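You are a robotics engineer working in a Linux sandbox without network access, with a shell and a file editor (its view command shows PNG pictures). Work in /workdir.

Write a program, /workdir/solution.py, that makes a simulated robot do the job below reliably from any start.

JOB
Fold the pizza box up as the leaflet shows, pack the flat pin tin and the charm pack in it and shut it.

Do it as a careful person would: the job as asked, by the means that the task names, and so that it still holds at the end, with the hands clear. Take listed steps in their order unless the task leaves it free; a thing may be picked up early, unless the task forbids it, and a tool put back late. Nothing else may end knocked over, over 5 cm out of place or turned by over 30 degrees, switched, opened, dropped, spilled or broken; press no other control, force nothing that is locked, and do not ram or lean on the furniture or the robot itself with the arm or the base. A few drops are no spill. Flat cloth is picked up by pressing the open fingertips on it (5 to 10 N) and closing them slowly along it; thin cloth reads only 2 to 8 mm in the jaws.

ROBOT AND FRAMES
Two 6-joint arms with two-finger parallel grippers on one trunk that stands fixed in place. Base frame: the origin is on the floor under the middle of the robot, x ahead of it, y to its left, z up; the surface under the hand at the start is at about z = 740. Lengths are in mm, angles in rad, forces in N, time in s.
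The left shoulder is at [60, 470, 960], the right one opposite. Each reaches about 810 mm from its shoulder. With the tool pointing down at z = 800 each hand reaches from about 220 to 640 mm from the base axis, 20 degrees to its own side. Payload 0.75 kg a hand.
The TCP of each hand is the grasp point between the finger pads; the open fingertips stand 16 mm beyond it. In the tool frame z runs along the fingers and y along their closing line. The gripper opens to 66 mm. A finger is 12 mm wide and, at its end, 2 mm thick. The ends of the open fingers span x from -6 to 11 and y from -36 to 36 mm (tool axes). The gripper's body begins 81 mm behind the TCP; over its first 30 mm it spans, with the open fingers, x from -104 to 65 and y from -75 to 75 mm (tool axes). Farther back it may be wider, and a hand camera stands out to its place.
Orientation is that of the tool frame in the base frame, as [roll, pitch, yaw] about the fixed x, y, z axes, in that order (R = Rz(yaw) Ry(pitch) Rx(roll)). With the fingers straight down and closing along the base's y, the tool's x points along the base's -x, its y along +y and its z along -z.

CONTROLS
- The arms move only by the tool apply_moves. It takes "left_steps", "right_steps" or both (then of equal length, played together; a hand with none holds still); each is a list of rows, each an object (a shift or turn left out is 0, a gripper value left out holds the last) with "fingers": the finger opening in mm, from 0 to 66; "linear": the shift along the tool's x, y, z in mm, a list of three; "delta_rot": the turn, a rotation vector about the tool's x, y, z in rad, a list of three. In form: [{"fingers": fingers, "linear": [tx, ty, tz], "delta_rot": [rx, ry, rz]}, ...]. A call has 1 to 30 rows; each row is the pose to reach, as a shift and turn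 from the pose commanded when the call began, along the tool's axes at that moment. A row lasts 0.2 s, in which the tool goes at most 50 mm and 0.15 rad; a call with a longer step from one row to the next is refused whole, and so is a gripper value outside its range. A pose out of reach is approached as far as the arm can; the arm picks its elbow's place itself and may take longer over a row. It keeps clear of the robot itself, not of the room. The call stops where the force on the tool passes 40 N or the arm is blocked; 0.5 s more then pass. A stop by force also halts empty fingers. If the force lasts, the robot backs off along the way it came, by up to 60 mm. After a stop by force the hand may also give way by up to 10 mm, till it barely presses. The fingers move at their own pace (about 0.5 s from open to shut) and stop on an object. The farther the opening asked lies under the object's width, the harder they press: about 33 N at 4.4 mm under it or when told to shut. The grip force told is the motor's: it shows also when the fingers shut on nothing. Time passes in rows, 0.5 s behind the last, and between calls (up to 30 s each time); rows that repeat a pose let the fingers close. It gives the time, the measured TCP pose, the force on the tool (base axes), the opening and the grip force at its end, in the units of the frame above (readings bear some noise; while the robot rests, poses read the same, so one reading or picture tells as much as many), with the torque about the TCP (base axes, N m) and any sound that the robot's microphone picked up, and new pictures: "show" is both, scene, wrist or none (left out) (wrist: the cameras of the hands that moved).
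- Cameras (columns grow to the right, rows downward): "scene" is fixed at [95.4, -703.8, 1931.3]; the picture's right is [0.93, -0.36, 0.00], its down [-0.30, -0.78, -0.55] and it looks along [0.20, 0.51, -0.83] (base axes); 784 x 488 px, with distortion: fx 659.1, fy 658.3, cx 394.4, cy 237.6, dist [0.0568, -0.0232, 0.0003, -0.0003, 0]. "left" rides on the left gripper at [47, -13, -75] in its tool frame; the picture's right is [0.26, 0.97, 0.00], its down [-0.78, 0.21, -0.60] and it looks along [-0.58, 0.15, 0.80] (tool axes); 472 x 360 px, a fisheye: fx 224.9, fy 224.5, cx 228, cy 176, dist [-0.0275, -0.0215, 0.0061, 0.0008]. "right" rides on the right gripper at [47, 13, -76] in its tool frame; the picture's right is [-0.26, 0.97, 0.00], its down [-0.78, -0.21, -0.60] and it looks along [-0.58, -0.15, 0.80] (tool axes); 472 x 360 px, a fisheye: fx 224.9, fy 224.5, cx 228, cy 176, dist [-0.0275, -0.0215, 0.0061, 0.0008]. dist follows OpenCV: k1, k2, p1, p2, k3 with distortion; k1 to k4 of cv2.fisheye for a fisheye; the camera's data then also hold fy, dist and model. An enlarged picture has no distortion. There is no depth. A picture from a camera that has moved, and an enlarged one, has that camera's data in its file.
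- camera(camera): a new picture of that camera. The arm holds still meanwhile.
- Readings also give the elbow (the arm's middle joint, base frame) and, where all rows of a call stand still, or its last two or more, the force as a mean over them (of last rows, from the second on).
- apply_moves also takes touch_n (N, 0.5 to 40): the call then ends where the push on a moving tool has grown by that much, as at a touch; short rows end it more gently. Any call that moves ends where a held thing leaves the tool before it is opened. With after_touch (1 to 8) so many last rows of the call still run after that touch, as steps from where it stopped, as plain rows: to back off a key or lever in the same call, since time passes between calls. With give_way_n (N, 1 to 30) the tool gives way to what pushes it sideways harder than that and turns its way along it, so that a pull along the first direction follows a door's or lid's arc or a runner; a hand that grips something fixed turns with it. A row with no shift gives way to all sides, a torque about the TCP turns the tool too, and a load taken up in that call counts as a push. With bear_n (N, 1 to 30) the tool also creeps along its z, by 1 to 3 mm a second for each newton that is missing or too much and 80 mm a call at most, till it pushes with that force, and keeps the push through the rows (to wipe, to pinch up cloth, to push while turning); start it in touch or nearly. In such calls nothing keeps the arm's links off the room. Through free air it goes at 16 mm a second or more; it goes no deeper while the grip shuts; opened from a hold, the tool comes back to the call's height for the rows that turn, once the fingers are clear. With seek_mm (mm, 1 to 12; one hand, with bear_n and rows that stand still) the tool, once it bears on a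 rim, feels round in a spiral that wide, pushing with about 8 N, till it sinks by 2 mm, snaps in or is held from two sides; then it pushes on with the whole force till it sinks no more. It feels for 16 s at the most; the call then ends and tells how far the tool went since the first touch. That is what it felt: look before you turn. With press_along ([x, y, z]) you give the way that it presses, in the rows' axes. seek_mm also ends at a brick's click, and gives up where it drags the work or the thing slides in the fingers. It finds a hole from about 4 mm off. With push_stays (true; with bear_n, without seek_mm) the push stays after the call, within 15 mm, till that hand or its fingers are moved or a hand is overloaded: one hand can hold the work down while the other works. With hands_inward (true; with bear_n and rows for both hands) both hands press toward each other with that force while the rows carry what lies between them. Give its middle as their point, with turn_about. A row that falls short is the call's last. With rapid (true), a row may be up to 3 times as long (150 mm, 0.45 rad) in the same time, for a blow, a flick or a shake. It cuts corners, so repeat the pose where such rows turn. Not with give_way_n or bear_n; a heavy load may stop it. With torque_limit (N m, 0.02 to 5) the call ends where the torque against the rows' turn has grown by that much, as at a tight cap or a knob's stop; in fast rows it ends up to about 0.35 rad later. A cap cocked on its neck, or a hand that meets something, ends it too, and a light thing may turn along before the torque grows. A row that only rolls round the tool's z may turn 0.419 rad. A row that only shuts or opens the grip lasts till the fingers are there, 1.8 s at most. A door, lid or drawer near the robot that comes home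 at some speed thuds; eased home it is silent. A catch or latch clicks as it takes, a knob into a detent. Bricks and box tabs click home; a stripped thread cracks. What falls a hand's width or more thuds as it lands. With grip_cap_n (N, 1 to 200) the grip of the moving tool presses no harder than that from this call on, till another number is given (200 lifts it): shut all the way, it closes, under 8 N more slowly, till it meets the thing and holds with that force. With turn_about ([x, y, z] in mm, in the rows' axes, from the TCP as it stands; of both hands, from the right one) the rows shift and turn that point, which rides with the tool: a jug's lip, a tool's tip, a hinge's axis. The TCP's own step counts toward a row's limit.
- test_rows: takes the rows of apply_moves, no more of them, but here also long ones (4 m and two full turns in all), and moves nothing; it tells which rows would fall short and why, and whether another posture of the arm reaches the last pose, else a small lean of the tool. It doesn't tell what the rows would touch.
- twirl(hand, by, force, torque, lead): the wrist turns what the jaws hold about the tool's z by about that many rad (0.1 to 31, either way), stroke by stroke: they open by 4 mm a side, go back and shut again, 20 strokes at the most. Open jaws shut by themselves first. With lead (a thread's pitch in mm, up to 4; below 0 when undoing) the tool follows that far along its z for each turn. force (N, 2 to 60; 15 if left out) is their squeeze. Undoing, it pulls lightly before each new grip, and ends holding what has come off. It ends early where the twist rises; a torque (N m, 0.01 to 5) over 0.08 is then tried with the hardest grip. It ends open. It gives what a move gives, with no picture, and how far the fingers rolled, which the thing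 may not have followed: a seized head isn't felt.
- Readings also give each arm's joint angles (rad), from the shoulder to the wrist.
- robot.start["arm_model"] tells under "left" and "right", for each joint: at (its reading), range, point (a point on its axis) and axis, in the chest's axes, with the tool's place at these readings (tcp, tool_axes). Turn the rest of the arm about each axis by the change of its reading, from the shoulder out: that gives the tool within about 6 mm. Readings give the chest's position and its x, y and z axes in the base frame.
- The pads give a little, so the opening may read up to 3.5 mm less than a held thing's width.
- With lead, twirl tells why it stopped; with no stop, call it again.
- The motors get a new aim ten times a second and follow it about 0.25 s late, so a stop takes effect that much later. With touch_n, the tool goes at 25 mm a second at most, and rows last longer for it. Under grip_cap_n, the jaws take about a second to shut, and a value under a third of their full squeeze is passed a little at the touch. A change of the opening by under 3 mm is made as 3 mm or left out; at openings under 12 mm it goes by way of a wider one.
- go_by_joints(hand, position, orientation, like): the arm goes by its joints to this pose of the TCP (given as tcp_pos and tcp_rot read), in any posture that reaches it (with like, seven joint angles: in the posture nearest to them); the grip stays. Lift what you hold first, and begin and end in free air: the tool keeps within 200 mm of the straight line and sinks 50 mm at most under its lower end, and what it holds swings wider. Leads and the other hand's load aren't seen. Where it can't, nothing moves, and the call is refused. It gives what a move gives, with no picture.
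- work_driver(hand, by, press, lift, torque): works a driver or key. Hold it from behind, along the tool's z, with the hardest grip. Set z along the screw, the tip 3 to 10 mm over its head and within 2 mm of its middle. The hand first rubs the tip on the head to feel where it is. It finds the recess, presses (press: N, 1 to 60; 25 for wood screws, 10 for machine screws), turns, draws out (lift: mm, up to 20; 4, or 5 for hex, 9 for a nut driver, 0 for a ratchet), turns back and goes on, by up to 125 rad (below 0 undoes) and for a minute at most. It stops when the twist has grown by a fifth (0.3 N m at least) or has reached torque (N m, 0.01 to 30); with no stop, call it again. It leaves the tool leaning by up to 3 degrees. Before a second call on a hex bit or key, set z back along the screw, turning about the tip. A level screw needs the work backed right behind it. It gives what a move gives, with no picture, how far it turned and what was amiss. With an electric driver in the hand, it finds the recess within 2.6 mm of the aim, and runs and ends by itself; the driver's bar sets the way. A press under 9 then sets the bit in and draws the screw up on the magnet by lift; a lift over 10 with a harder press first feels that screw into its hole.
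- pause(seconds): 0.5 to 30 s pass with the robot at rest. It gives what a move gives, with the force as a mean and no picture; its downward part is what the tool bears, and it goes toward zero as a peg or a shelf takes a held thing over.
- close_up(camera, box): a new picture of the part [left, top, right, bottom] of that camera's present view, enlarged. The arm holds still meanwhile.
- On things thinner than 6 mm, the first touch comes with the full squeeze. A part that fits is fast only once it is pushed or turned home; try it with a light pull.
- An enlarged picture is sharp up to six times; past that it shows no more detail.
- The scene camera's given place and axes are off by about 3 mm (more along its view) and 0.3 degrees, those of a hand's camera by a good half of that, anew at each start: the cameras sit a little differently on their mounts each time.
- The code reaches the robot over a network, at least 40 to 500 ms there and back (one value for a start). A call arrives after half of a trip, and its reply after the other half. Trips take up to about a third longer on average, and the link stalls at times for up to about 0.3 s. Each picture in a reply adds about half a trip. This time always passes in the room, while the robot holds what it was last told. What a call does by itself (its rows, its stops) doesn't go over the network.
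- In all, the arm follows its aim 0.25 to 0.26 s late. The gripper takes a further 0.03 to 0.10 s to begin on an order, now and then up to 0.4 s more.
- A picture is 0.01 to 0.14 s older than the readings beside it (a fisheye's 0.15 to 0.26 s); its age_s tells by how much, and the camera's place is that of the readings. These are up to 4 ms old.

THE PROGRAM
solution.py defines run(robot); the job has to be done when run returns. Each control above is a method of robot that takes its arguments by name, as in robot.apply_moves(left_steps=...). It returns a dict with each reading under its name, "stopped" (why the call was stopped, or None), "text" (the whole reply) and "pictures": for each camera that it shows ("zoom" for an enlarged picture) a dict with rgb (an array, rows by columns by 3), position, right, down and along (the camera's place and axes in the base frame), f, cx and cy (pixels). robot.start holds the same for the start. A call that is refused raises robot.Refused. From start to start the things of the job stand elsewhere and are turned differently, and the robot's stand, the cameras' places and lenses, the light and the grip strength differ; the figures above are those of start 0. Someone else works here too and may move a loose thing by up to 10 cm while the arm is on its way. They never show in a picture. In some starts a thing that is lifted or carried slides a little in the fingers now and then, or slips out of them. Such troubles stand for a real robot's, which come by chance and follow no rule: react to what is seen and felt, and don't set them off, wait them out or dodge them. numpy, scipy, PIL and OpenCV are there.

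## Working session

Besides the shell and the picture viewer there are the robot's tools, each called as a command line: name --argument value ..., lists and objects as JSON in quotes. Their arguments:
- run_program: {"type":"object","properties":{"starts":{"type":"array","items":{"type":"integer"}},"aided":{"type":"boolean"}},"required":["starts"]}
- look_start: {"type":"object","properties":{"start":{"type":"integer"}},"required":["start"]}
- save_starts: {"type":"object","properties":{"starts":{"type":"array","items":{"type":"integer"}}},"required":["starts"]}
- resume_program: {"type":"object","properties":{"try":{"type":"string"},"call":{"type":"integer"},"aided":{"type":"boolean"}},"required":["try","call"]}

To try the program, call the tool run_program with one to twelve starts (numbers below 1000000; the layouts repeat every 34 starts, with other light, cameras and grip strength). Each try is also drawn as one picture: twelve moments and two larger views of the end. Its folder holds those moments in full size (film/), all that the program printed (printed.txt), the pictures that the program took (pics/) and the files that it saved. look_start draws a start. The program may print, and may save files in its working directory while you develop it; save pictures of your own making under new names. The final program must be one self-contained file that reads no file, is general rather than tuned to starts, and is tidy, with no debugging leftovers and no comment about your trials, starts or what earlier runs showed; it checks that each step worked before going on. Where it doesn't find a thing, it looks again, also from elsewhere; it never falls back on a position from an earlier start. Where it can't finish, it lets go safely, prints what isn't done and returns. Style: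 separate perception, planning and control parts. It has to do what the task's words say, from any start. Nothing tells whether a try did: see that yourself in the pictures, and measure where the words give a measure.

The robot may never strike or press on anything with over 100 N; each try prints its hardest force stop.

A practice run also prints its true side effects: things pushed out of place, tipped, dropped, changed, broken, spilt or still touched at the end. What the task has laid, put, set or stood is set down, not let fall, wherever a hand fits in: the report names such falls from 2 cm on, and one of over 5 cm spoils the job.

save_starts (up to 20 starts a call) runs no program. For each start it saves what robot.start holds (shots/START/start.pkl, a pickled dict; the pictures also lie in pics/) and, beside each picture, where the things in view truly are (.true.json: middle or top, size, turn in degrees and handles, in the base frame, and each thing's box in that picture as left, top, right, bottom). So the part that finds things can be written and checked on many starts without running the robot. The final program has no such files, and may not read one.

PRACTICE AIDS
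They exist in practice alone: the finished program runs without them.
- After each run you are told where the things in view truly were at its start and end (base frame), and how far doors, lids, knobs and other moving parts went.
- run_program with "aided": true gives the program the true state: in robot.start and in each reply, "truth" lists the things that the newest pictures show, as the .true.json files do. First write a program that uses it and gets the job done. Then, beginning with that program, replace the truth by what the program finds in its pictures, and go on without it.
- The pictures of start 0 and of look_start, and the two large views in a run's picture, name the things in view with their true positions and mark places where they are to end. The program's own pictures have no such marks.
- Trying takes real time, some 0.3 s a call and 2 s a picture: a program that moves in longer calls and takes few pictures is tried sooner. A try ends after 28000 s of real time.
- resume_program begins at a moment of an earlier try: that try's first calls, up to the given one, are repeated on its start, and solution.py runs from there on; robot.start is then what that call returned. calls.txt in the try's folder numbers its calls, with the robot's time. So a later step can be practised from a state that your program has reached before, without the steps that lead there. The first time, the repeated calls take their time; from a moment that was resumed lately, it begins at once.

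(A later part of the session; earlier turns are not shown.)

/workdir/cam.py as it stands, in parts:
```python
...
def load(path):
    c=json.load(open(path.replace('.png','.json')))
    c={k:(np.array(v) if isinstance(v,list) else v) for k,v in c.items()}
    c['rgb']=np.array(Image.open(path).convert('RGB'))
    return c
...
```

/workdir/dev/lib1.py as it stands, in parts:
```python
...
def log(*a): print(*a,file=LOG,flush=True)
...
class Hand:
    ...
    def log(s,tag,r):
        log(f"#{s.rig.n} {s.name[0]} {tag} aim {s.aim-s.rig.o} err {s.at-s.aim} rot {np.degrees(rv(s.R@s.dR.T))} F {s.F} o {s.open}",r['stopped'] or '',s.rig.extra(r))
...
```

View /workdir/m0.png

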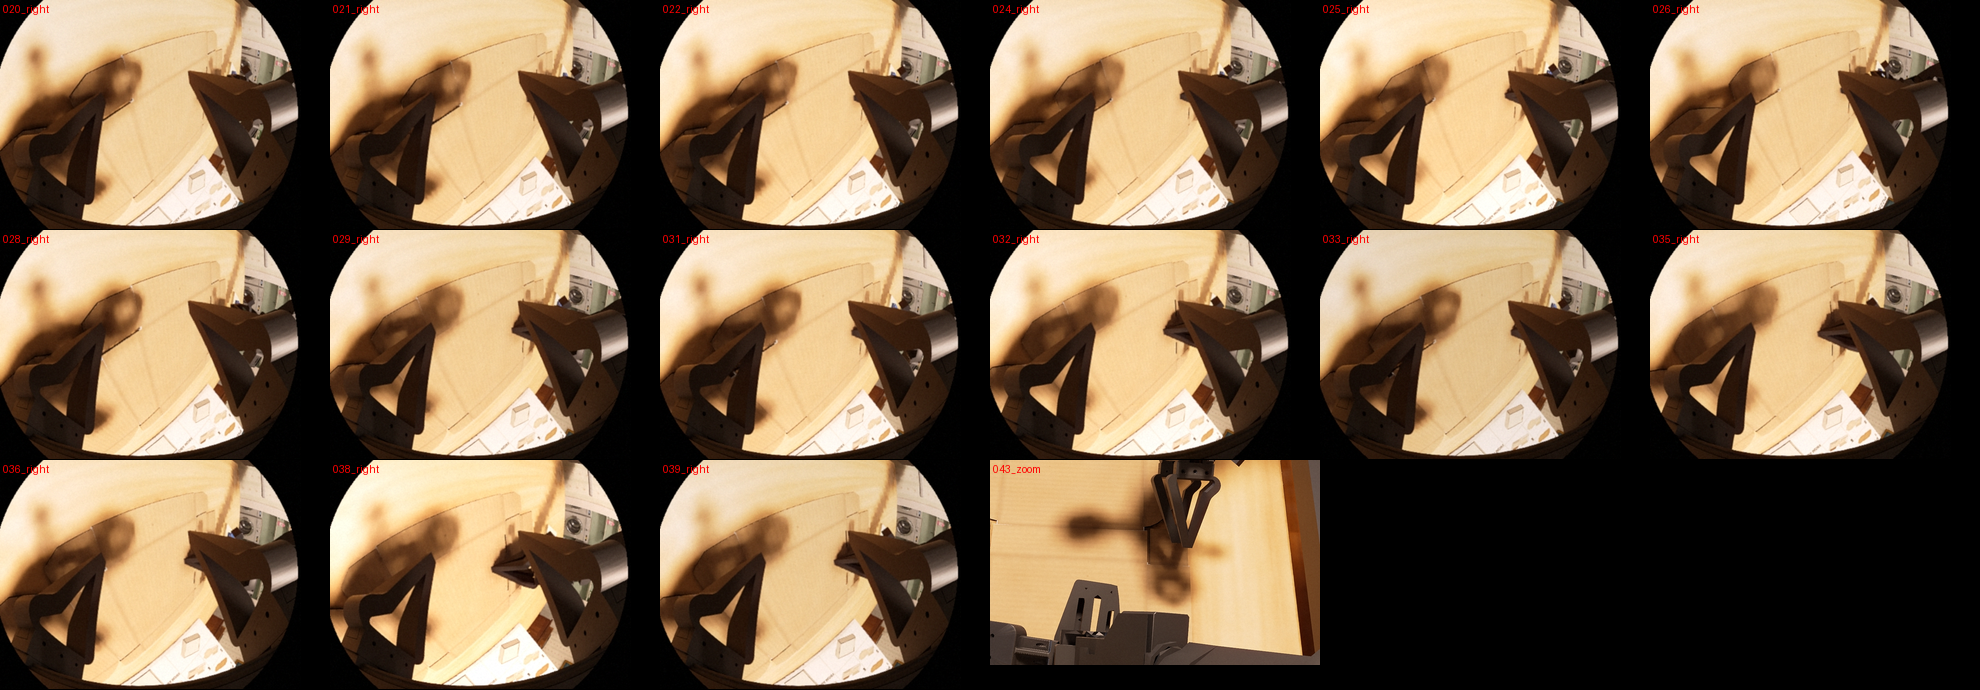

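```bash
cd /workdir; python3 - <<'E'
from cam import *
rows=[]
for s in (0,5,7,9,22):
    c=load(f'shots/{s}/pics/000_right.png'); im=c['rgb'].astype(np.float32)
    L=np.log(cv2.GaussianBlur(im,(0,0),.8)+8)
    lum=L.mean(2); rb=L[...,0]-L[...,2]; rg=L[...,0]-L[...,1]
    def n(a):
        m=im.mean(2)>90; lo,hi=np.percentile(a[m],[1,99]); return cv2.cvtColor(np.clip((a-lo)/(hi-lo)*255,0,255).astype(np.uint8),cv2.COLOR_GRAY2RGB)
    gx=cv2.Scharr(L,-1,1,0)/32; gy=cv2.Scharr(L,-1,0,1)/32
    G=np.sqrt((gx**2+gy**2).sum(2))
    rows.append(np.hstack([c['rgb'],n(rb),n(L[...,1]-.62*L[...,0]-.38*L[...,2]),cv2.cvtColor(np.clip(G*4000,0,255).astype(np.uint8),cv2.COLOR_GRAY2RGB)])[:270])
Image.fromarray(np.vstack(rows)).save('m0.png')
E
```

```text
(no output)
```

View /workdir/m0.png

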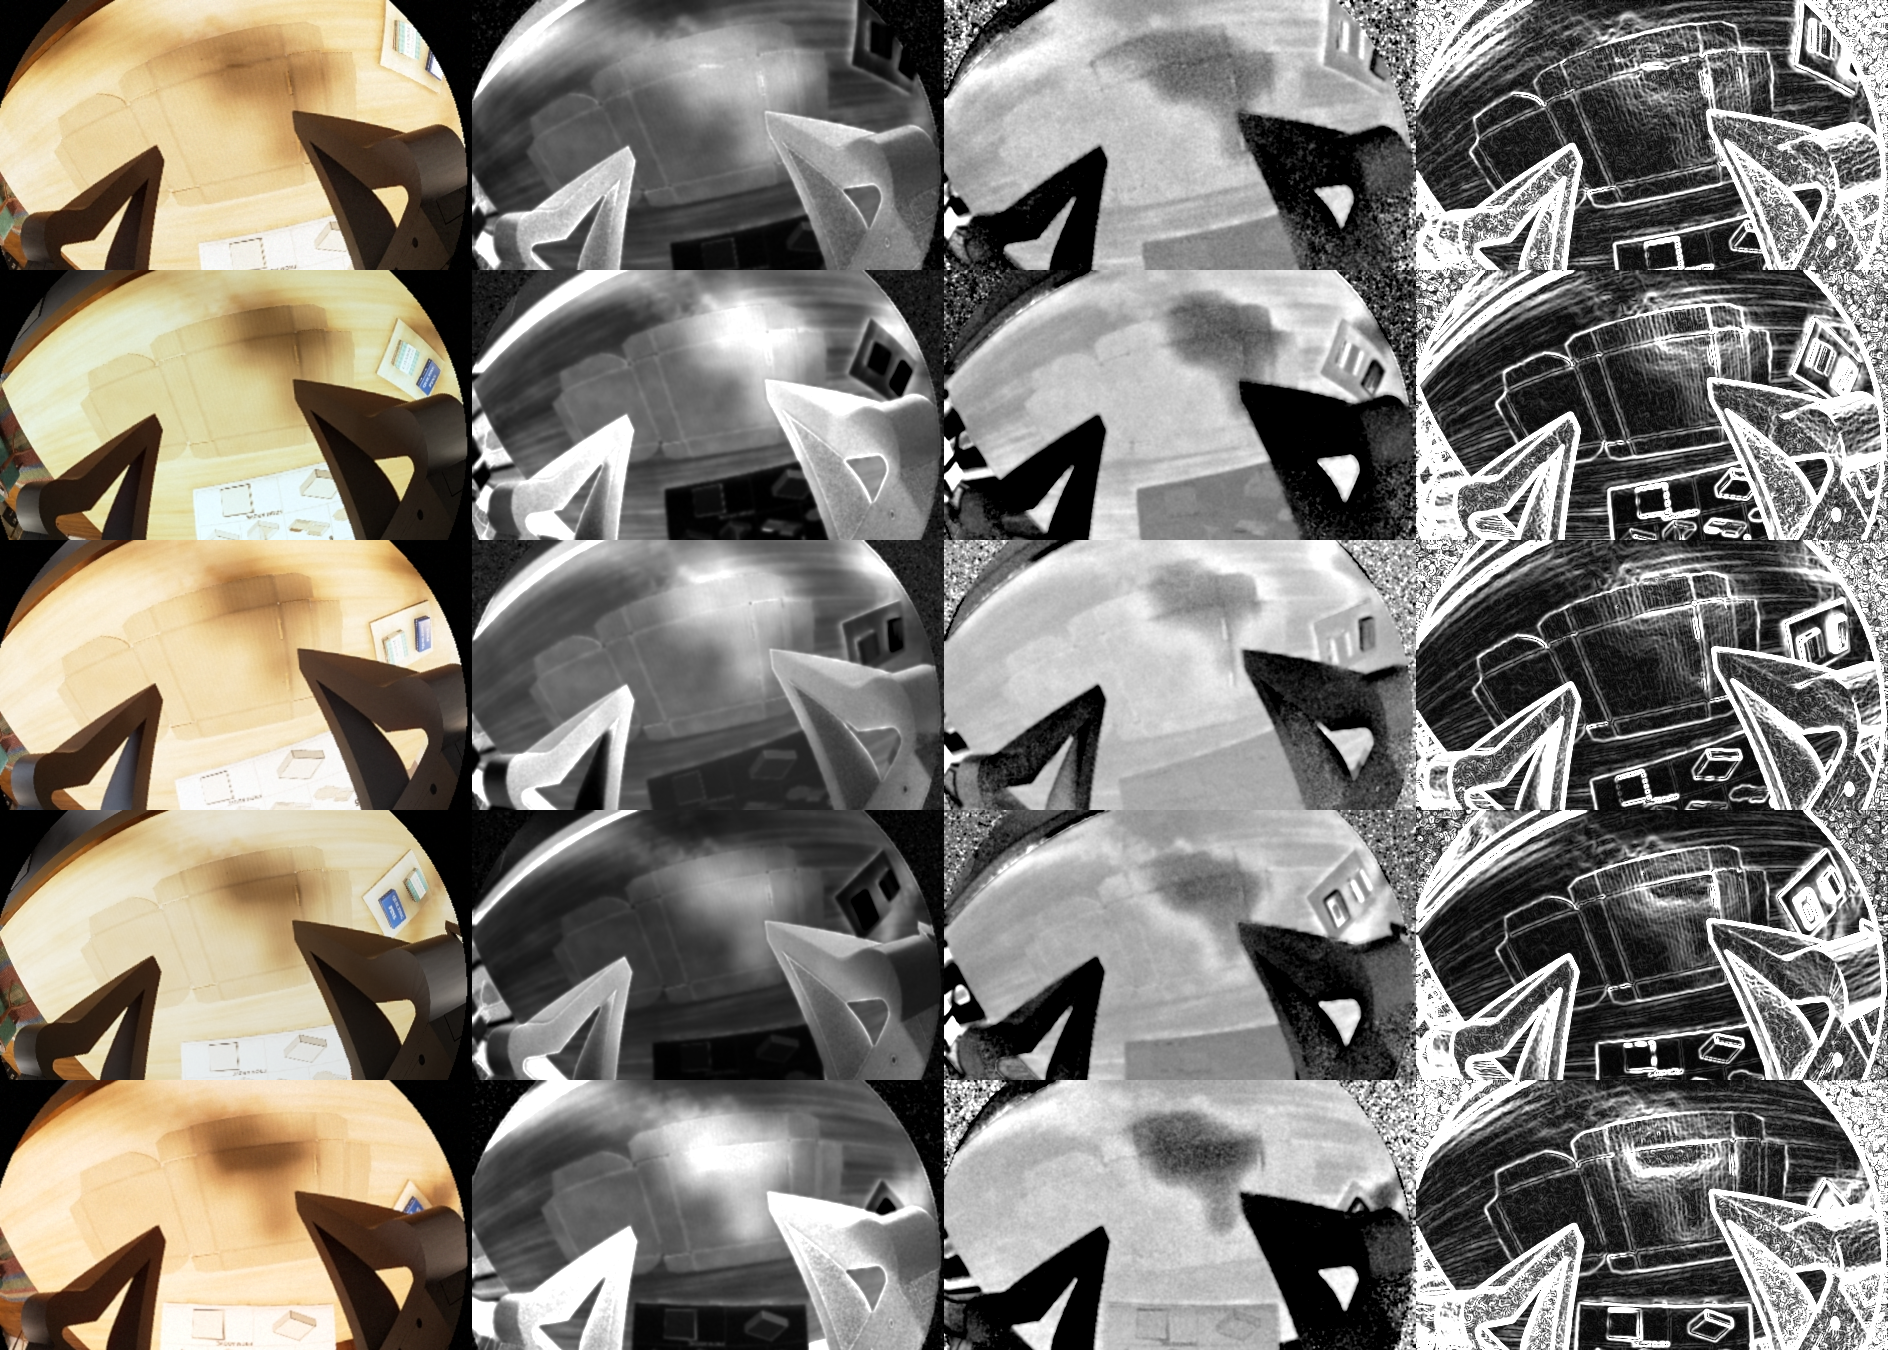

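```bash
cd /workdir && ls && cat dev/kin.py && cat dev/lib1.py && cat cam.py && cat mont.py
```

```text
cam.py
dev
m0.png
model0.py
mont.py
pics
runs
shots
solution.py
start0
import numpy as np
from scipy.spatial.transform import Rotation as Rot
def Rz(a): c,s=np.cos(a),np.sin(a); return np.array([[c,-s,0],[s,c,0],[0,0,1]])
def Ry(a): c,s=np.cos(a),np.sin(a); return np.array([[c,0,s],[0,1,0],[-s,0,c]])
SH={'left':np.array([60,470,960.]),'right':np.array([60,-470,960.])}
MIR={'left':np.array([-1,1,1,-1,1,-1.]),'right':np.ones(6)}
LO=np.array([-3.05,-1.81,.035,-3.05,-1.83,-3.05]); HI=np.array([3.05,1.22,3.1,3.05,2.199,3.05])
def chain(n,q):
    R1=Rz(q[0]); R2=R1@Ry(q[1]); e=SH[n]+R2@[59.55,0,300]; R3=R2@Ry(q[2]); w=e+R3@[0,0,300]
    R4=R3@Rz(q[3]); R5=R4@Ry(q[4]); R6=R5@Rz(q[5]); p=w+R6@[0,0,199.8]
    ax=np.array([[0,0,1],R1[:,1],R2[:,1],R3[:,2],R4[:,1],R5[:,2]]); pt=np.array([SH[n],SH[n],e,w,w,w])
    return p,R6,ax,pt
def fk(n,q): return chain(n,q)[:2]
def ik(n,p,R,near=None):
    w=p-R@[0,0,199.8]-SH[n]; q0=np.arctan2(w[1],w[0]); r=np.hypot(w[0],w[1]); d=np.linalg.norm(w); a=np.hypot(59.55,300)
    c=(d*d-a*a-300**2)/(2*a*300); b=np.arccos(np.clip(c,-1,1))
    up=np.arctan2(r,w[2])-np.arctan2(300*np.sin(b),a+300*np.cos(b)); o=np.arctan2(59.55,300)
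    q1,q2=up-o,b+o
    M=(Rz(q0)@Ry(q1+q2)).T@R
    q4=np.arccos(np.clip(M[2,2],-1,1)); q3=np.arctan2(M[1,2],M[0,2]); q5=np.arctan2(M[2,1],-M[2,0])
    wrap=lambda x:(x+np.pi)%(2*np.pi)-np.pi
    s=[np.array([q0,q1,q2,q3,q4,q5]),np.array([q0,q1,q2,wrap(q3+np.pi),-q4,wrap(q5+np.pi)])]
    if near is None: return s[0]
    return min(s,key=lambda x:np.abs(x-near).sum())
def qread(n,q7): return np.delete(np.array(q7),2)*MIR[n]
import numpy as np, cv2, pickle
from scipy.spatial.transform import Rotation as Rot
np.set_printoptions(precision=1, suppress=True, linewidth=160)
LOG=open('log.txt','w')
def log(*a): print(*a,file=LOG,flush=True)
def unit(v):
    v=np.asarray(v,float); return v/np.linalg.norm(v)
def frame(z,y):
    z=unit(z); y=np.asarray(y,float); y=unit(y-z*(y@z)); return np.c_[np.cross(y,z),y,z]
def rv(R): return Rot.from_matrix(R).as_rotvec()
def ex(v): return Rot.from_rotvec(v).as_matrix()
DOWN=frame([0,0,-1],[0,1,0]); Z=np.array([0,0,1.]); X=np.array([1.,0,0]); Y=np.array([0,1.,0]); rad=np.radians
SAG=np.array([[0,-2.3,-.1,0,.3,0],[0,57.8,21.9,108,55,-148]]); PLAY=np.array([[2.7,5,6.1,2.7,5,3.8],[.2,.585,.5,.23,.1,.06]]); KJ=np.array([250,260,500,55,100,30.])
def play(n,q,push,tip):
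    p,R,ax,pt=chain(n,q); g=np.einsum('ij,ij->i',np.cross(p-R@[-10,0,110]-pt,[0,0,-1]),ax)/1000
    bend=SAG[1]*g-np.einsum('ij,ij->i',np.cross(p+R@tip-pt,push),ax)/KJ
    return (SAG[0]+bend)/1000,(PLAY[0]+PLAY[1]*abs(bend))/1000
class Hand:
    def __init__(s,rig,name):
        s.rig=rig; s.name=name; s.read(rig.last); s.cp=s.p.copy(); s.cR=s.R.copy(); s.dq=s.q.copy(); s.sgn=np.zeros(6); s.tip=np.array([2.5,0,16]); s.dp=s.p.copy(); s.dR=s.R.copy(); s.push=np.zeros(3)
    def read(s,r):
        n=s.name
        if n+'_tcp_pos' not in r: return
        s.p=np.array(r[n+'_tcp_pos']); s.R=Rot.from_euler('xyz',r[n+'_tcp_rot']).as_matrix()
        s.F=np.array(r[n+'_wrist_force']); s.open=r[n+'_opening']; s.q=ik(n,s.p,s.R,qread(n,r[n+'_joint angles']))
    @property
    def at(s): return s.p+s.R@s.tip
    @property
    def aim(s): return s.dp+s.dR@s.tip
    def rows(s,way,step=20,turn=0.1):
        out=[]; p,R=s.aim,s.dR; cp,cR=s.cp,s.cR
        for w in way:
            p1=np.asarray(w[0],float); R1=R if len(w)<2 or w[1] is None else w[1]
            f0=s.push; f1=f0 if len(w)<3 else np.asarray(w[2],float)
            v=rv(R.T@R1); n=max(1,int(np.ceil(max(np.linalg.norm(p1-p)/step,np.linalg.norm(v)/turn,np.linalg.norm(f1-f0)/4))))
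            for i in range(1,n+1):
                s.dR=R@ex(v*i/n); s.dp=p+(p1-p)*i/n-s.dR@s.tip
                q=ik(s.name,s.dp,s.dR,s.dq)
                if np.linalg.norm(fk(s.name,q)[0]-s.dp)>1 or (q<LO).any() or (q>HI).any(): log('  UNREACHABLE',s.name,s.aim,np.degrees(q))
                s.sgn=np.clip(s.sgn+(q-s.dq)/.002,-1,1); s.dq=q
                s.push=f0+(f1-f0)*i/n; mid,half=play(s.name,q,s.push,s.tip); a,A=fk(s.name,q-mid+s.sgn*half)
                u=rv(cR.T@A); m=int(np.ceil(max(np.linalg.norm(a-cp)/48,np.linalg.norm(u)/.145,1e-6)))
                for j in range(1,m+1): out.append((cp+(a-cp)*j/m,cR@ex(u*j/m)))
                cp,cR=a,A
            p,R=p1,R1
        return out
    def go(s,way,step=20,turn=0.1,fingers=None,tag='',**kw):
        rows=s.rows(way,step,turn)
        while rows:
            part,rows=rows[:30],rows[30:]
            st=[dict(linear=(s.cR.T@(p-s.cp)).tolist(),delta_rot=rv(s.cR.T@R).tolist()) for p,R in part]
            if fingers is not None:
                for d in st: d['fingers']=fingers
            k=dict(kw)
            if rows: k.pop('show',None)
            r=s.rig.call('apply_moves',**{s.name+'_steps':st},**k)
            s.cp,s.cR=part[-1]
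            if r['stopped']: break
        s.log(tag,r)
        if kw.get('show'): s.rig.angles()
        return r
    def jump(s,p,R,tag='jump'):
        p=np.array(p,float)-R@s.tip
        q=ik(s.name,p,R); like=np.insert(q*MIR[s.name],2,0)
        r=s.rig.call('go_by_joints',hand=s.name,position=p.tolist(),orientation=Rot.from_matrix(R).as_euler('xyz').tolist(),like=like.tolist())
        s.cp,s.cR=p,R; s.dp,s.dR,s.dq=s.p.copy(),s.R.copy(),s.q.copy()
        mid,half=play(s.name,s.q,s.push,s.tip); s.sgn=np.clip((ik(s.name,p,R,s.q)-s.q+mid)/half,-1,1)
        s.log(tag,r); return r
    def bear(s,d,f,base=np.zeros(3),tag='bear',n=6):
        for i in range(n):
            s.go([(s.aim,None,base+f*d)],tag=tag)
            e=(s.at-s.aim)@d
            s.dp=s.dp+e*d; s.dq=ik(s.name,s.dp,s.dR,s.dq)
            if abs(e)<1.2: break
    def log(s,tag,r):
        log(f"#{s.rig.n} {s.name[0]} {tag} aim {s.aim-s.rig.o} err {s.at-s.aim} rot {np.degrees(rv(s.R@s.dR.T))} F {s.F} o {s.open}",r['stopped'] or '',s.rig.extra(r))
class Rig:
    def __init__(s,robot):
        s.robot=robot; s.last=robot.start; s.n=0; s.truth={}; s.o=np.zeros(3)
        s.L=Hand(s,'left'); s.R=Hand(s,'right'); s.note(s.last)
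    def note(s,r):
        for x in r.get('truth') or []: s.truth[x['name'].replace('pizza box ','')]=x
    def extra(s,r):
        known=('clock','left_','right_','chest','left joints','right joints')
        return ' | '.join(l for l in r['text'].split('\n') if not l.startswith(known))
    def call(s,f,**kw):
        r=getattr(s.robot,f)(**kw); s.n+=1; s.last=r; s.L.read(r); s.R.read(r); s.note(r); return r
    def zoom(s,p,w=130):
        c=s.robot.start['pictures']['scene']; d=np.array(p)-c['position']; z=d@c['along']; u=c['cx']+c['f']*(d@c['right'])/z; v=c['cy']+c['f']*(d@c['down'])/z
        s.call('close_up',camera='scene',box=[int(u-w/2),int(v-w*.31),int(u+w/2),int(v+w*.31)]); s.angles()
    def angles(s):
        t=s.truth
        log('   box',t['pizza box']['centre'],t['pizza box']['yaw'],t['pizza box']['tilt'],{k:v['now'] for k,v in t.items() if abs(v.get('now',0))>0.4})
import json, numpy as np, cv2
from PIL import Image
def load(path):
    c=json.load(open(path.replace('.png','.json')))
    c={k:(np.array(v) if isinstance(v,list) else v) for k,v in c.items()}
    c['rgb']=np.array(Image.open(path).convert('RGB'))
    return c
def project(c,P):
    P=np.asarray(P,float); d=P-c['position']
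    x=d@c['right']; y=d@c['down']; z=d@c['along']
    fy=c.get('fy',c['f']); m=c.get('model')
    if m=='fisheye':
        r=np.hypot(x,y); th=np.arctan2(r,z); k=c['dist']; t2=th*th
        s=th*(1+t2*(k[0]+t2*(k[1]+t2*(k[2]+t2*k[3]))))/np.maximum(r,1e-9)
        u,v=x*s,y*s
    else:
        u,v=x/z,y/z
        if m=='radial':
            k=c['dist']; r2=u*u+v*v; s=1+r2*(k[0]+r2*(k[1]+r2*k[4]))
            u,v=u*s+2*k[2]*u*v+k[3]*(r2+2*u*u), v*s+k[2]*(r2+2*v*v)+2*k[3]*u*v
    return np.stack([c['cx']+c['f']*u,c['cy']+fy*v],-1)
def plane(c,o,ex,ey,w,h,s):
    jj,ii=np.meshgrid(np.arange(int(w*s))/s,np.arange(int(h*s))/s)
    P=np.array(o,float)+jj[...,None]*np.array(ex,float)+ii[...,None]*np.array(ey,float)
    uv=project(c,P).astype(np.float32)
    im=cv2.remap(c['rgb'],uv[...,0],uv[...,1],cv2.INTER_CUBIC)
    H,W=c['rgb'].shape[:2]
    ok=(uv[...,0]>1)&(uv[...,0]<W-2)&(uv[...,1]>1)&(uv[...,1]<H-2)
    return im,ok
import sys,glob
from PIL import Image,ImageDraw
run=sorted(glob.glob('runs/'+sys.argv[1]+'*'))[0]; pat=sys.argv[2] if len(sys.argv)>2 else '*'
fs=sorted(f for p in pat.split(',') for f in glob.glob(f'{run}/pics/{p}.png'))
cols=int(sys.argv[3]) if len(sys.argv)>3 else 4; w=int(sys.argv[4]) if len(sys.argv)>4 else 472; h=int(w*.7)
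W=Image.new('RGB',(w*cols,h*((len(fs)+cols-1)//cols)))
for i,f in enumerate(fs):
    im=Image.open(f).convert('RGB'); s=min(w/im.width,h/im.height); im=im.resize((int(im.width*s),int(im.height*s)),Image.LANCZOS); ImageDraw.Draw(im).text((3,3),f.split('/')[-1][:-4],fill=(255,0,0)); W.paste(im,(w*(i%cols),h*(i//cols)))
W.save('m0.png')
```

```bash
cd /workdir && cat dev/e4.py; cat dev/e5.py; ls runs; ls runs/014_start22; cat model0.py
```

```text
def run(robot):
    g=Rig(robot); L,R=g.L,g.R
    o=np.array(g.truth['pizza box']['centre'],float); o[2]=740; g.o=o
    T=lambda t:frame([np.sin(rad(t)),0,-np.cos(rad(t))],X)
    y=-30; zs=[]
    R.tip=np.array([2.5,0,16]); R.jump(o+[-40,y,100],T(0))
    for t in (8,-8):
        R.tip=np.array([2.5,-34*np.sign(t),16])
        R.go([(o+[-40-34*np.sign(t),y,15],T(t),0*Z)],fingers=66); R.go([(R.aim-13*Z,)],step=4); R.bear(-Z,5); zs.append(R.at[2]-740)
        R.go([(R.aim+15*Z,None,0*Z)])
    err=np.degrees((zs[0]-zs[1])/68); log('tilt err',zs,err)
    R.tip=np.array([2.5,33,16])
    R.go([(o+[-79,y,15],T(2.5-err))]); R.go([(o+[-79,y,zs[1]],)],step=4); R.bear(-Z,20)
    R.go([(R.aim,)]*8,fingers=0,grip_cap_n=8,show='both',tag='close')
    p=R.aim; R.tip=np.array([2.5,R.open/2,16]); 
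    for t in (-3,-8,-15,-22,-30):
        R.go([(R.aim,T(t-err))],turn=.02,tag=f'turn {t}',show='wrist')
    R.go([(R.aim,)]*3,fingers=66,show='both',tag='open')
    R.go([(R.aim+[0,0,50],None,0*Z)],show='both')
def run(robot):
    g=Rig(robot); L,R=g.L,g.R
    o=np.array(g.truth['pizza box']['centre'],float); o[2]=740; g.o=o
    A=frame([0,np.sin(rad(45)),-np.cos(rad(45))],Y)
    R.tip=np.array([2.5,-34,16]); x=-120
    R.jump(o+[x,-170,140],A)
    B=frame([.1,-.7,-1],[0.2,1,0])
    L.jump(o+[-30,40,120],B)
    L.go([(o+[-30,40,20],B)],fingers=0); L.go([(o+[-30,40,3],)],step=5,tag='near'); L.bear(-Z,20)
    R.go([(o+[x,-163,20],A,0*Z)],fingers=66); R.go([(o+[x,-163,-2],)],step=4,tag='touch'); z=R.at[2]-740
    R.go([(o+[x,-152,z-1],)],step=3); R.bear(Y,5,-1*Z); R.go([(R.aim,)],show='wrist'); y0=R.aim[1]-o[1]+57.5; z=R.at[2]-740
    def arc(a,r,back=0): return o+[x,y0-r*np.cos(rad(a))-back*np.sin(rad(a)),z+r*np.sin(rad(a))-back*np.cos(rad(a))]
    for a in (4,10,20,30):
        R.go([(arc(a,57.5),None,5*np.array([0,np.cos(rad(a)),-np.sin(rad(a))]))],step=2,tag=f'lift {a}',show='wrist')
    R.go([(R.aim+[0,-25,0],None,0*Z)],step=5,tag='back',show='both')
    R.go([(o+[x,-165,z+1],)])
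    R.go([(o+[x,-130,z+1],)],step=5,show='wrist')
    for a in (45,70,90,120):
        R.go([(arc(a-20,35,3),),(arc(a,35,3),)],step=5,tag=f'push {a}',show='wrist')
        R.go([(arc(a-25,35,3),),(arc(max(a-60,10),35,3),)],step=5,tag='back',show='wrist')
    g.call('pause',seconds=20); g.zoom(o+[-100,-100,0],200)
003_start0
004_start3
005_start9
006_start24
007_start24
007_start5
008_start24
009_start24
010_start24
011_start22
012_start22
013_start22
014_start22
calls.txt
film
film.png
log.txt
pics
printed.txt
solution.py
import numpy as np
half=[(0,200),(32,200),(35,203),(66,203),(69,200),(86,200),(89,146),(92.5,146),(92.5,96),(94.5,96),(94.5,153),(129,153),(139,132),(139,94),(141,94),(141,-94),(139,-94),(139,-131),(129,-151),(94.5,-151),(94.5,-96),(92.5,-96),(92.5,-146),(87,-146),(87,-153),(100,-160),(112,-172),(128,-199),(128,-309),(87,-324),(87,-331),(82,-331),(70.5,-372),(0,-372)]
OUT=np.array(half+[(-x,y) for x,y in half[::-1]],float)
```

View /workdir/start0/pics/000_scene.png

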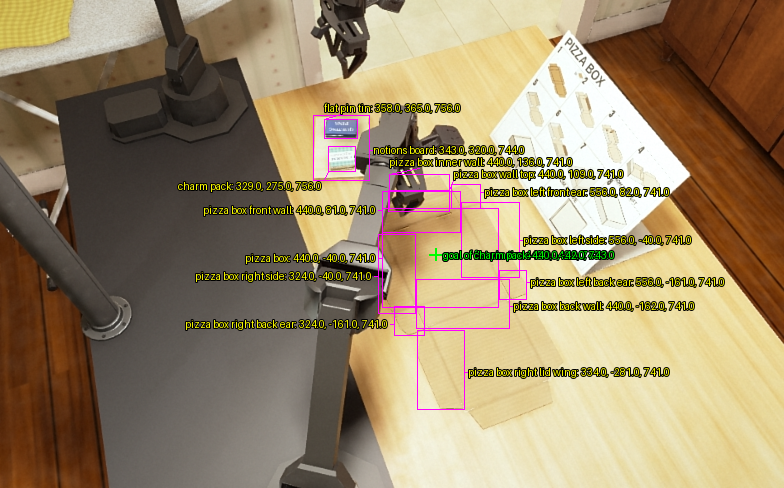

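```bash
cd /workdir && ls runs/003_start0/pics runs/004_start3/pics pics | head -80; cat runs/013_start22/log.txt | cut -c1-260; cat runs/014_start22/printed.txt | head -60
```

```text
pics:

runs/003_start0/pics:
000_left.json
000_left.png
000_right.json
000_right.png
000_scene.json
000_scene.png
001_zoom.json
001_zoom.png
002_zoom.json
002_zoom.png
003_zoom.json
003_zoom.png
004_zoom.json
004_zoom.png
005_zoom.json
005_zoom.png
006_zoom.json
006_zoom.png
007_zoom.json
007_zoom.png
008_zoom.json
008_zoom.png

runs/004_start3/pics:
000_left.json
000_left.png
000_right.json
000_right.png
000_scene.json
000_scene.png
001_zoom.json
001_zoom.png
002_zoom.json
002_zoom.png
003_zoom.json
003_zoom.png
004_zoom.json
004_zoom.png
005_zoom.json
005_zoom.png
006_zoom.json
006_zoom.png
007_zoom.json
007_zoom.png
008_zoom.json
008_zoom.png
009_zoom.json
009_zoom.png
010_zoom.json
010_zoom.png
011_zoom.json
011_zoom.png
012_zoom.json
012_zoom.png
013_zoom.json
013_zoom.png
#1 r jump aim [-43.1 -31.6  94.9] err [0. 0. 0.] rot [0. 0. 0.] F [-5.3 -5.7  1.8] o 66.0  
#2 r  aim [-74. -30.  15.] err [-0.9  0.3 -0. ] rot [ 0.2  0.3 -0.1] F [3.7 3.1 3.3] o 66.0  
#3 r  aim [-74. -30.   2.] err [-0.9  0.3  0.9] rot [ 0.3  0.2 -0.1] F [2.5 2.  5. ] o 66.0  
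#4 r bear aim [-74. -30.   2.] err [-0.8  0.3  0.8] rot [ 0.2  0.  -0.1] F [0.5 1.1 8.5] o 66.0  
#5 r  aim [-74.  -30.   17.8] err [-2.2 -1.7 -0.7] rot [-0.5  0.1  0.2] F [-0.7 -2.8 -6.7] o 66.0  
#6 r  aim [ -6. -30.  15.] err [ 0.1  0.4 -0.3] rot [-0.1 -0.1  0.3] F [-13.4 -14.3   2.3] o 66.0  
#7 r  aim [ -6. -30.   2.] err [2.2 3.1 3.1] rot [ 0.6 -0.5  0. ] F [2.7 4.2 4.7] o 66.0  
#8 r bear aim [ -6. -30.   2.] err [2.  2.4 0.9] rot [ 0.5 -0.5  0. ] F [-7.2 -5.3  4.6] o 66.0  
#9 r  aim [ -6.  -30.   17.9] err [-0.2  0.9  1.6] rot [ 0.1  0.1 -0.2] F [-2.8 -1.9 -6.7] o 66.0  
tilt err [np.float64(2.8324772406053853), np.float64(2.932022959035976)] -0.08387572845103666
#10 r  aim [-79. -30.  15.] err [0.5 0.  2.1] rot [0.4 0.2 0.1] F [ 8.7 13.2 -5.7] o 66.0  
#11 r  aim [-79.  -30.    2.9] err [-2.  -2.4  0.2] rot [-0.4  0.2  0. ] F [-3.7 -7.1  8.6] o 66.0  
#12 r bear aim [-79.  -30.    2.9] err [-1.9 -2.1  0.1] rot [-0.3  0.3  0.3] F [ 3.6  1.9 22.8] o 65.8  
#13 r close aim [-79. -30.   3.] err [-5.7 -2.  -0.9] rot [-0.5  0.8  0.4] F [-2.8 -3.3 27.8] o 58.0  
   box [437.0, -42.0, 741.0] -180.0 0 {}
#14 r turn -3 aim [-83.  -30.    2.8] err [-3.2 -1.1 -0.7] rot [-0.1  0.6 -0.1] F [-10.7 -13.9  18.8] o 51.8  
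   box [437.0, -42.0, 741.0] -180.0 0 {'right side': 4.6}
#15 r turn -8 aim [-83.  -30.    2.8] err [ 3.7 -1.2 -1.5] rot [ 0.1 -0.1  0. ] F [-0.4 -5.2 13. ] o 29.1  
   box [433.0, -42.0, 741.0] -180.0 0 {'right side': 0.5}
#16 r turn -15 aim [-83.  -30.    2.8] err [ 1.7 -3.4 -6.1] rot [-0.7  0.1 -0.1] F [-6.6 -9.2 10.2] o 0.0  
   box [418.0, -44.0, 741.0] -178.0 0 {'right side': 0.5}
#17 r turn -22 aim [-83.  -30.    2.8] err [-0.7 -4.  -8.9] rot [-0.8  0.2 -0.2] F [ -9.5 -10.6   7.8] o 0.0  
   box [417.0, -44.0, 741.0] -178.0 0 {'right side': 0.5}
#18 r turn -30 aim [-83.  -30.    2.8] err [ -2.2  -4.2 -11.7] rot [-1.   0.3  0.3] F [-12.9 -11.3   6.8] o 0.0  
   box [417.0, -45.0, 741.0] -178.0 0 {'right side': 0.5}
#19 r open aim [-83.  -30.    2.8] err [-7.5  2.6  3.4] rot [-0.   1.1  0.4] F [-12.   -9.2  24.8] o 61.8  
   box [438.0, -36.0, 741.0] -179.0 0 {'right side': 0.5}
#20 r  aim [-83.  -30.   52.8] err [ 0.7 -0.4  0.7] rot [-0.2 -0.  -0.1] F [-2.6 -1.4 -6.7] o 66.0  
   box [441.0, -38.0, 742.0] -179.0 0 {'right side': 0.5}
```

```bash
cd /workdir && python3 -c "
import json
d=json.load(open('shots/0/pics/000_scene.true.json'))
for x in (d if isinstance(d,list) else d.get('things',d)): print(x)
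"
```

```text
{'name': 'pizza box', 'centre': [440.0, -40.0, 741.0], 'size': [183.0, 193.0, 3.0], 'yaw': 180.0, 'tilt': 0, 'foot_top_z': [740.0, 743.0], 'box': [382, 208, 498, 307]}
{'name': 'flat pin tin', 'centre': [358.0, 365.0, 756.0], 'size': [75.0, 48.0, 16.0], 'yaw': 158.0, 'tilt': 0, 'foot_top_z': [748.0, 764.0], 'box': [324, 119, 357, 138]}
{'name': 'pizza box inside', 'top': [440.0, -42.0, 743.0], 'size': [156.0, 156.0], 'yaw': 180.0}
{'name': 'charm pack', 'centre': [329.0, 275.0, 756.0], 'size': [57.0, 57.0, 16.0], 'yaw': 167.0, 'tilt': 0, 'foot_top_z': [748.0, 764.0], 'box': [328, 146, 355, 171]}
{'name': 'pizza box right side', 'centre': [324.0, -40.0, 741.0], 'moves': 'turns', 'axis': [0.0, 1.0, 0.0], 'pivot': [348.0, -40.0, 741.0], 'now': 0.0, 'shut_open': [90.0, 0.0], 'box': [378, 234, 415, 313]}
{'name': 'pizza box right front ear', 'centre': [324.0, 82.0, 741.0], 'handles': [[328.0, 105.0, 741.0]], 'moves': 'turns', 'axis': [1.0, 0.0, 0.0], 'pivot': [323.0, 53.0, 741.0], 'now': -0.0, 'shut_open': [90.0, 0.0]}
{'name': 'pizza box right back ear', 'centre': [324.0, -161.0, 741.0], 'handles': [[328.0, -182.0, 741.0]], 'moves': 'turns', 'axis': [-1.0, 0.0, 0.0], 'pivot': [323.0, -134.0, 741.0], 'now': 0.0, 'shut_open': [90.0, 0.0], 'box': [394, 306, 424, 335]}
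{'name': 'pizza box front wall', 'centre': [440.0, 81.0, 741.0], 'moves': 'turns', 'axis': [1.0, 0.0, 0.0], 'pivot': [440.0, 56.0, 741.0], 'now': -0.0, 'shut_open': [90.0, 0.0], 'box': [382, 191, 460, 232]}
{'name': 'pizza box back wall', 'centre': [440.0, -162.0, 741.0], 'moves': 'turns', 'axis': [-1.0, 0.0, 0.0], 'pivot': [440.0, -137.0, 741.0], 'now': -0.0, 'shut_open': [90.0, 0.0], 'box': [416, 279, 509, 328]}
{'name': 'pizza box wall top', 'centre': [440.0, 109.0, 741.0], 'moves': 'turns', 'axis': [1.0, 0.0, 0.0], 'pivot': [440.0, 105.0, 741.0], 'now': -0.0, 'shut_open': [90.0, 0.0], 'box': [388, 190, 449, 211]}
{'name': 'pizza box inner wall', 'centre': [440.0, 136.0, 741.0], 'handles': [[440.0, 152.0, 741.0]], 'moves': 'turns', 'axis': [1.0, 0.0, 0.0], 'pivot': [440.0, 112.0, 741.0], 'now': 0.0, 'shut_open': [90.0, 0.0], 'box': [389, 174, 449, 208]}
{'name': 'pizza box left side', 'centre': [556.0, -40.0, 741.0], 'moves': 'turns', 'axis': [0.0, -1.0, 0.0], 'pivot': [531.0, -40.0, 741.0], 'now': 0.0, 'shut_open': [90.0, 0.0], 'box': [461, 202, 519, 277]}
{'name': 'pizza box left front ear', 'centre': [556.0, 82.0, 741.0], 'handles': [[546.0, 105.0, 741.0]], 'moves': 'turns', 'axis': [1.0, 0.0, 0.0], 'pivot': [557.0, 53.0, 741.0], 'now': -0.0, 'shut_open': [90.0, 0.0], 'box': [451, 184, 480, 208]}
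{'name': 'notions board', 'centre': [343.0, 320.0, 744.0], 'size': [130.0, 190.0, 8.0], 'yaw': 162.0, 'tilt': 0, 'foot_top_z': [740.0, 748.0], 'box': [313, 115, 369, 180]}
{'name': 'pizza box left back ear', 'centre': [556.0, -161.0, 741.0], 'handles': [[546.0, -182.0, 741.0]], 'moves': 'turns', 'axis': [-1.0, 0.0, 0.0], 'pivot': [557.0, -134.0, 741.0], 'now': 0.0, 'shut_open': [90.0, 0.0], 'box': [499, 270, 526, 299]}
{'name': 'pizza box right lid wing', 'centre': [334.0, -281.0, 741.0], 'handles': [[320.0, -292.0, 741.0]], 'moves': 'turns', 'axis': [0.0, 1.0, 0.0], 'pivot': [353.0, -278.0, 741.0], 'now': 0.0, 'shut_open': [90.0, 0.0], 'box': [417, 330, 464, 409]}
```

```bash
cd /workdir && python3 mont.py 003 '00[1-8]_zoom' 3 640 && python3 -c "
from PIL import Image
print(Image.open('m0.png').size)"
```

```text
(1920, 1344)
```

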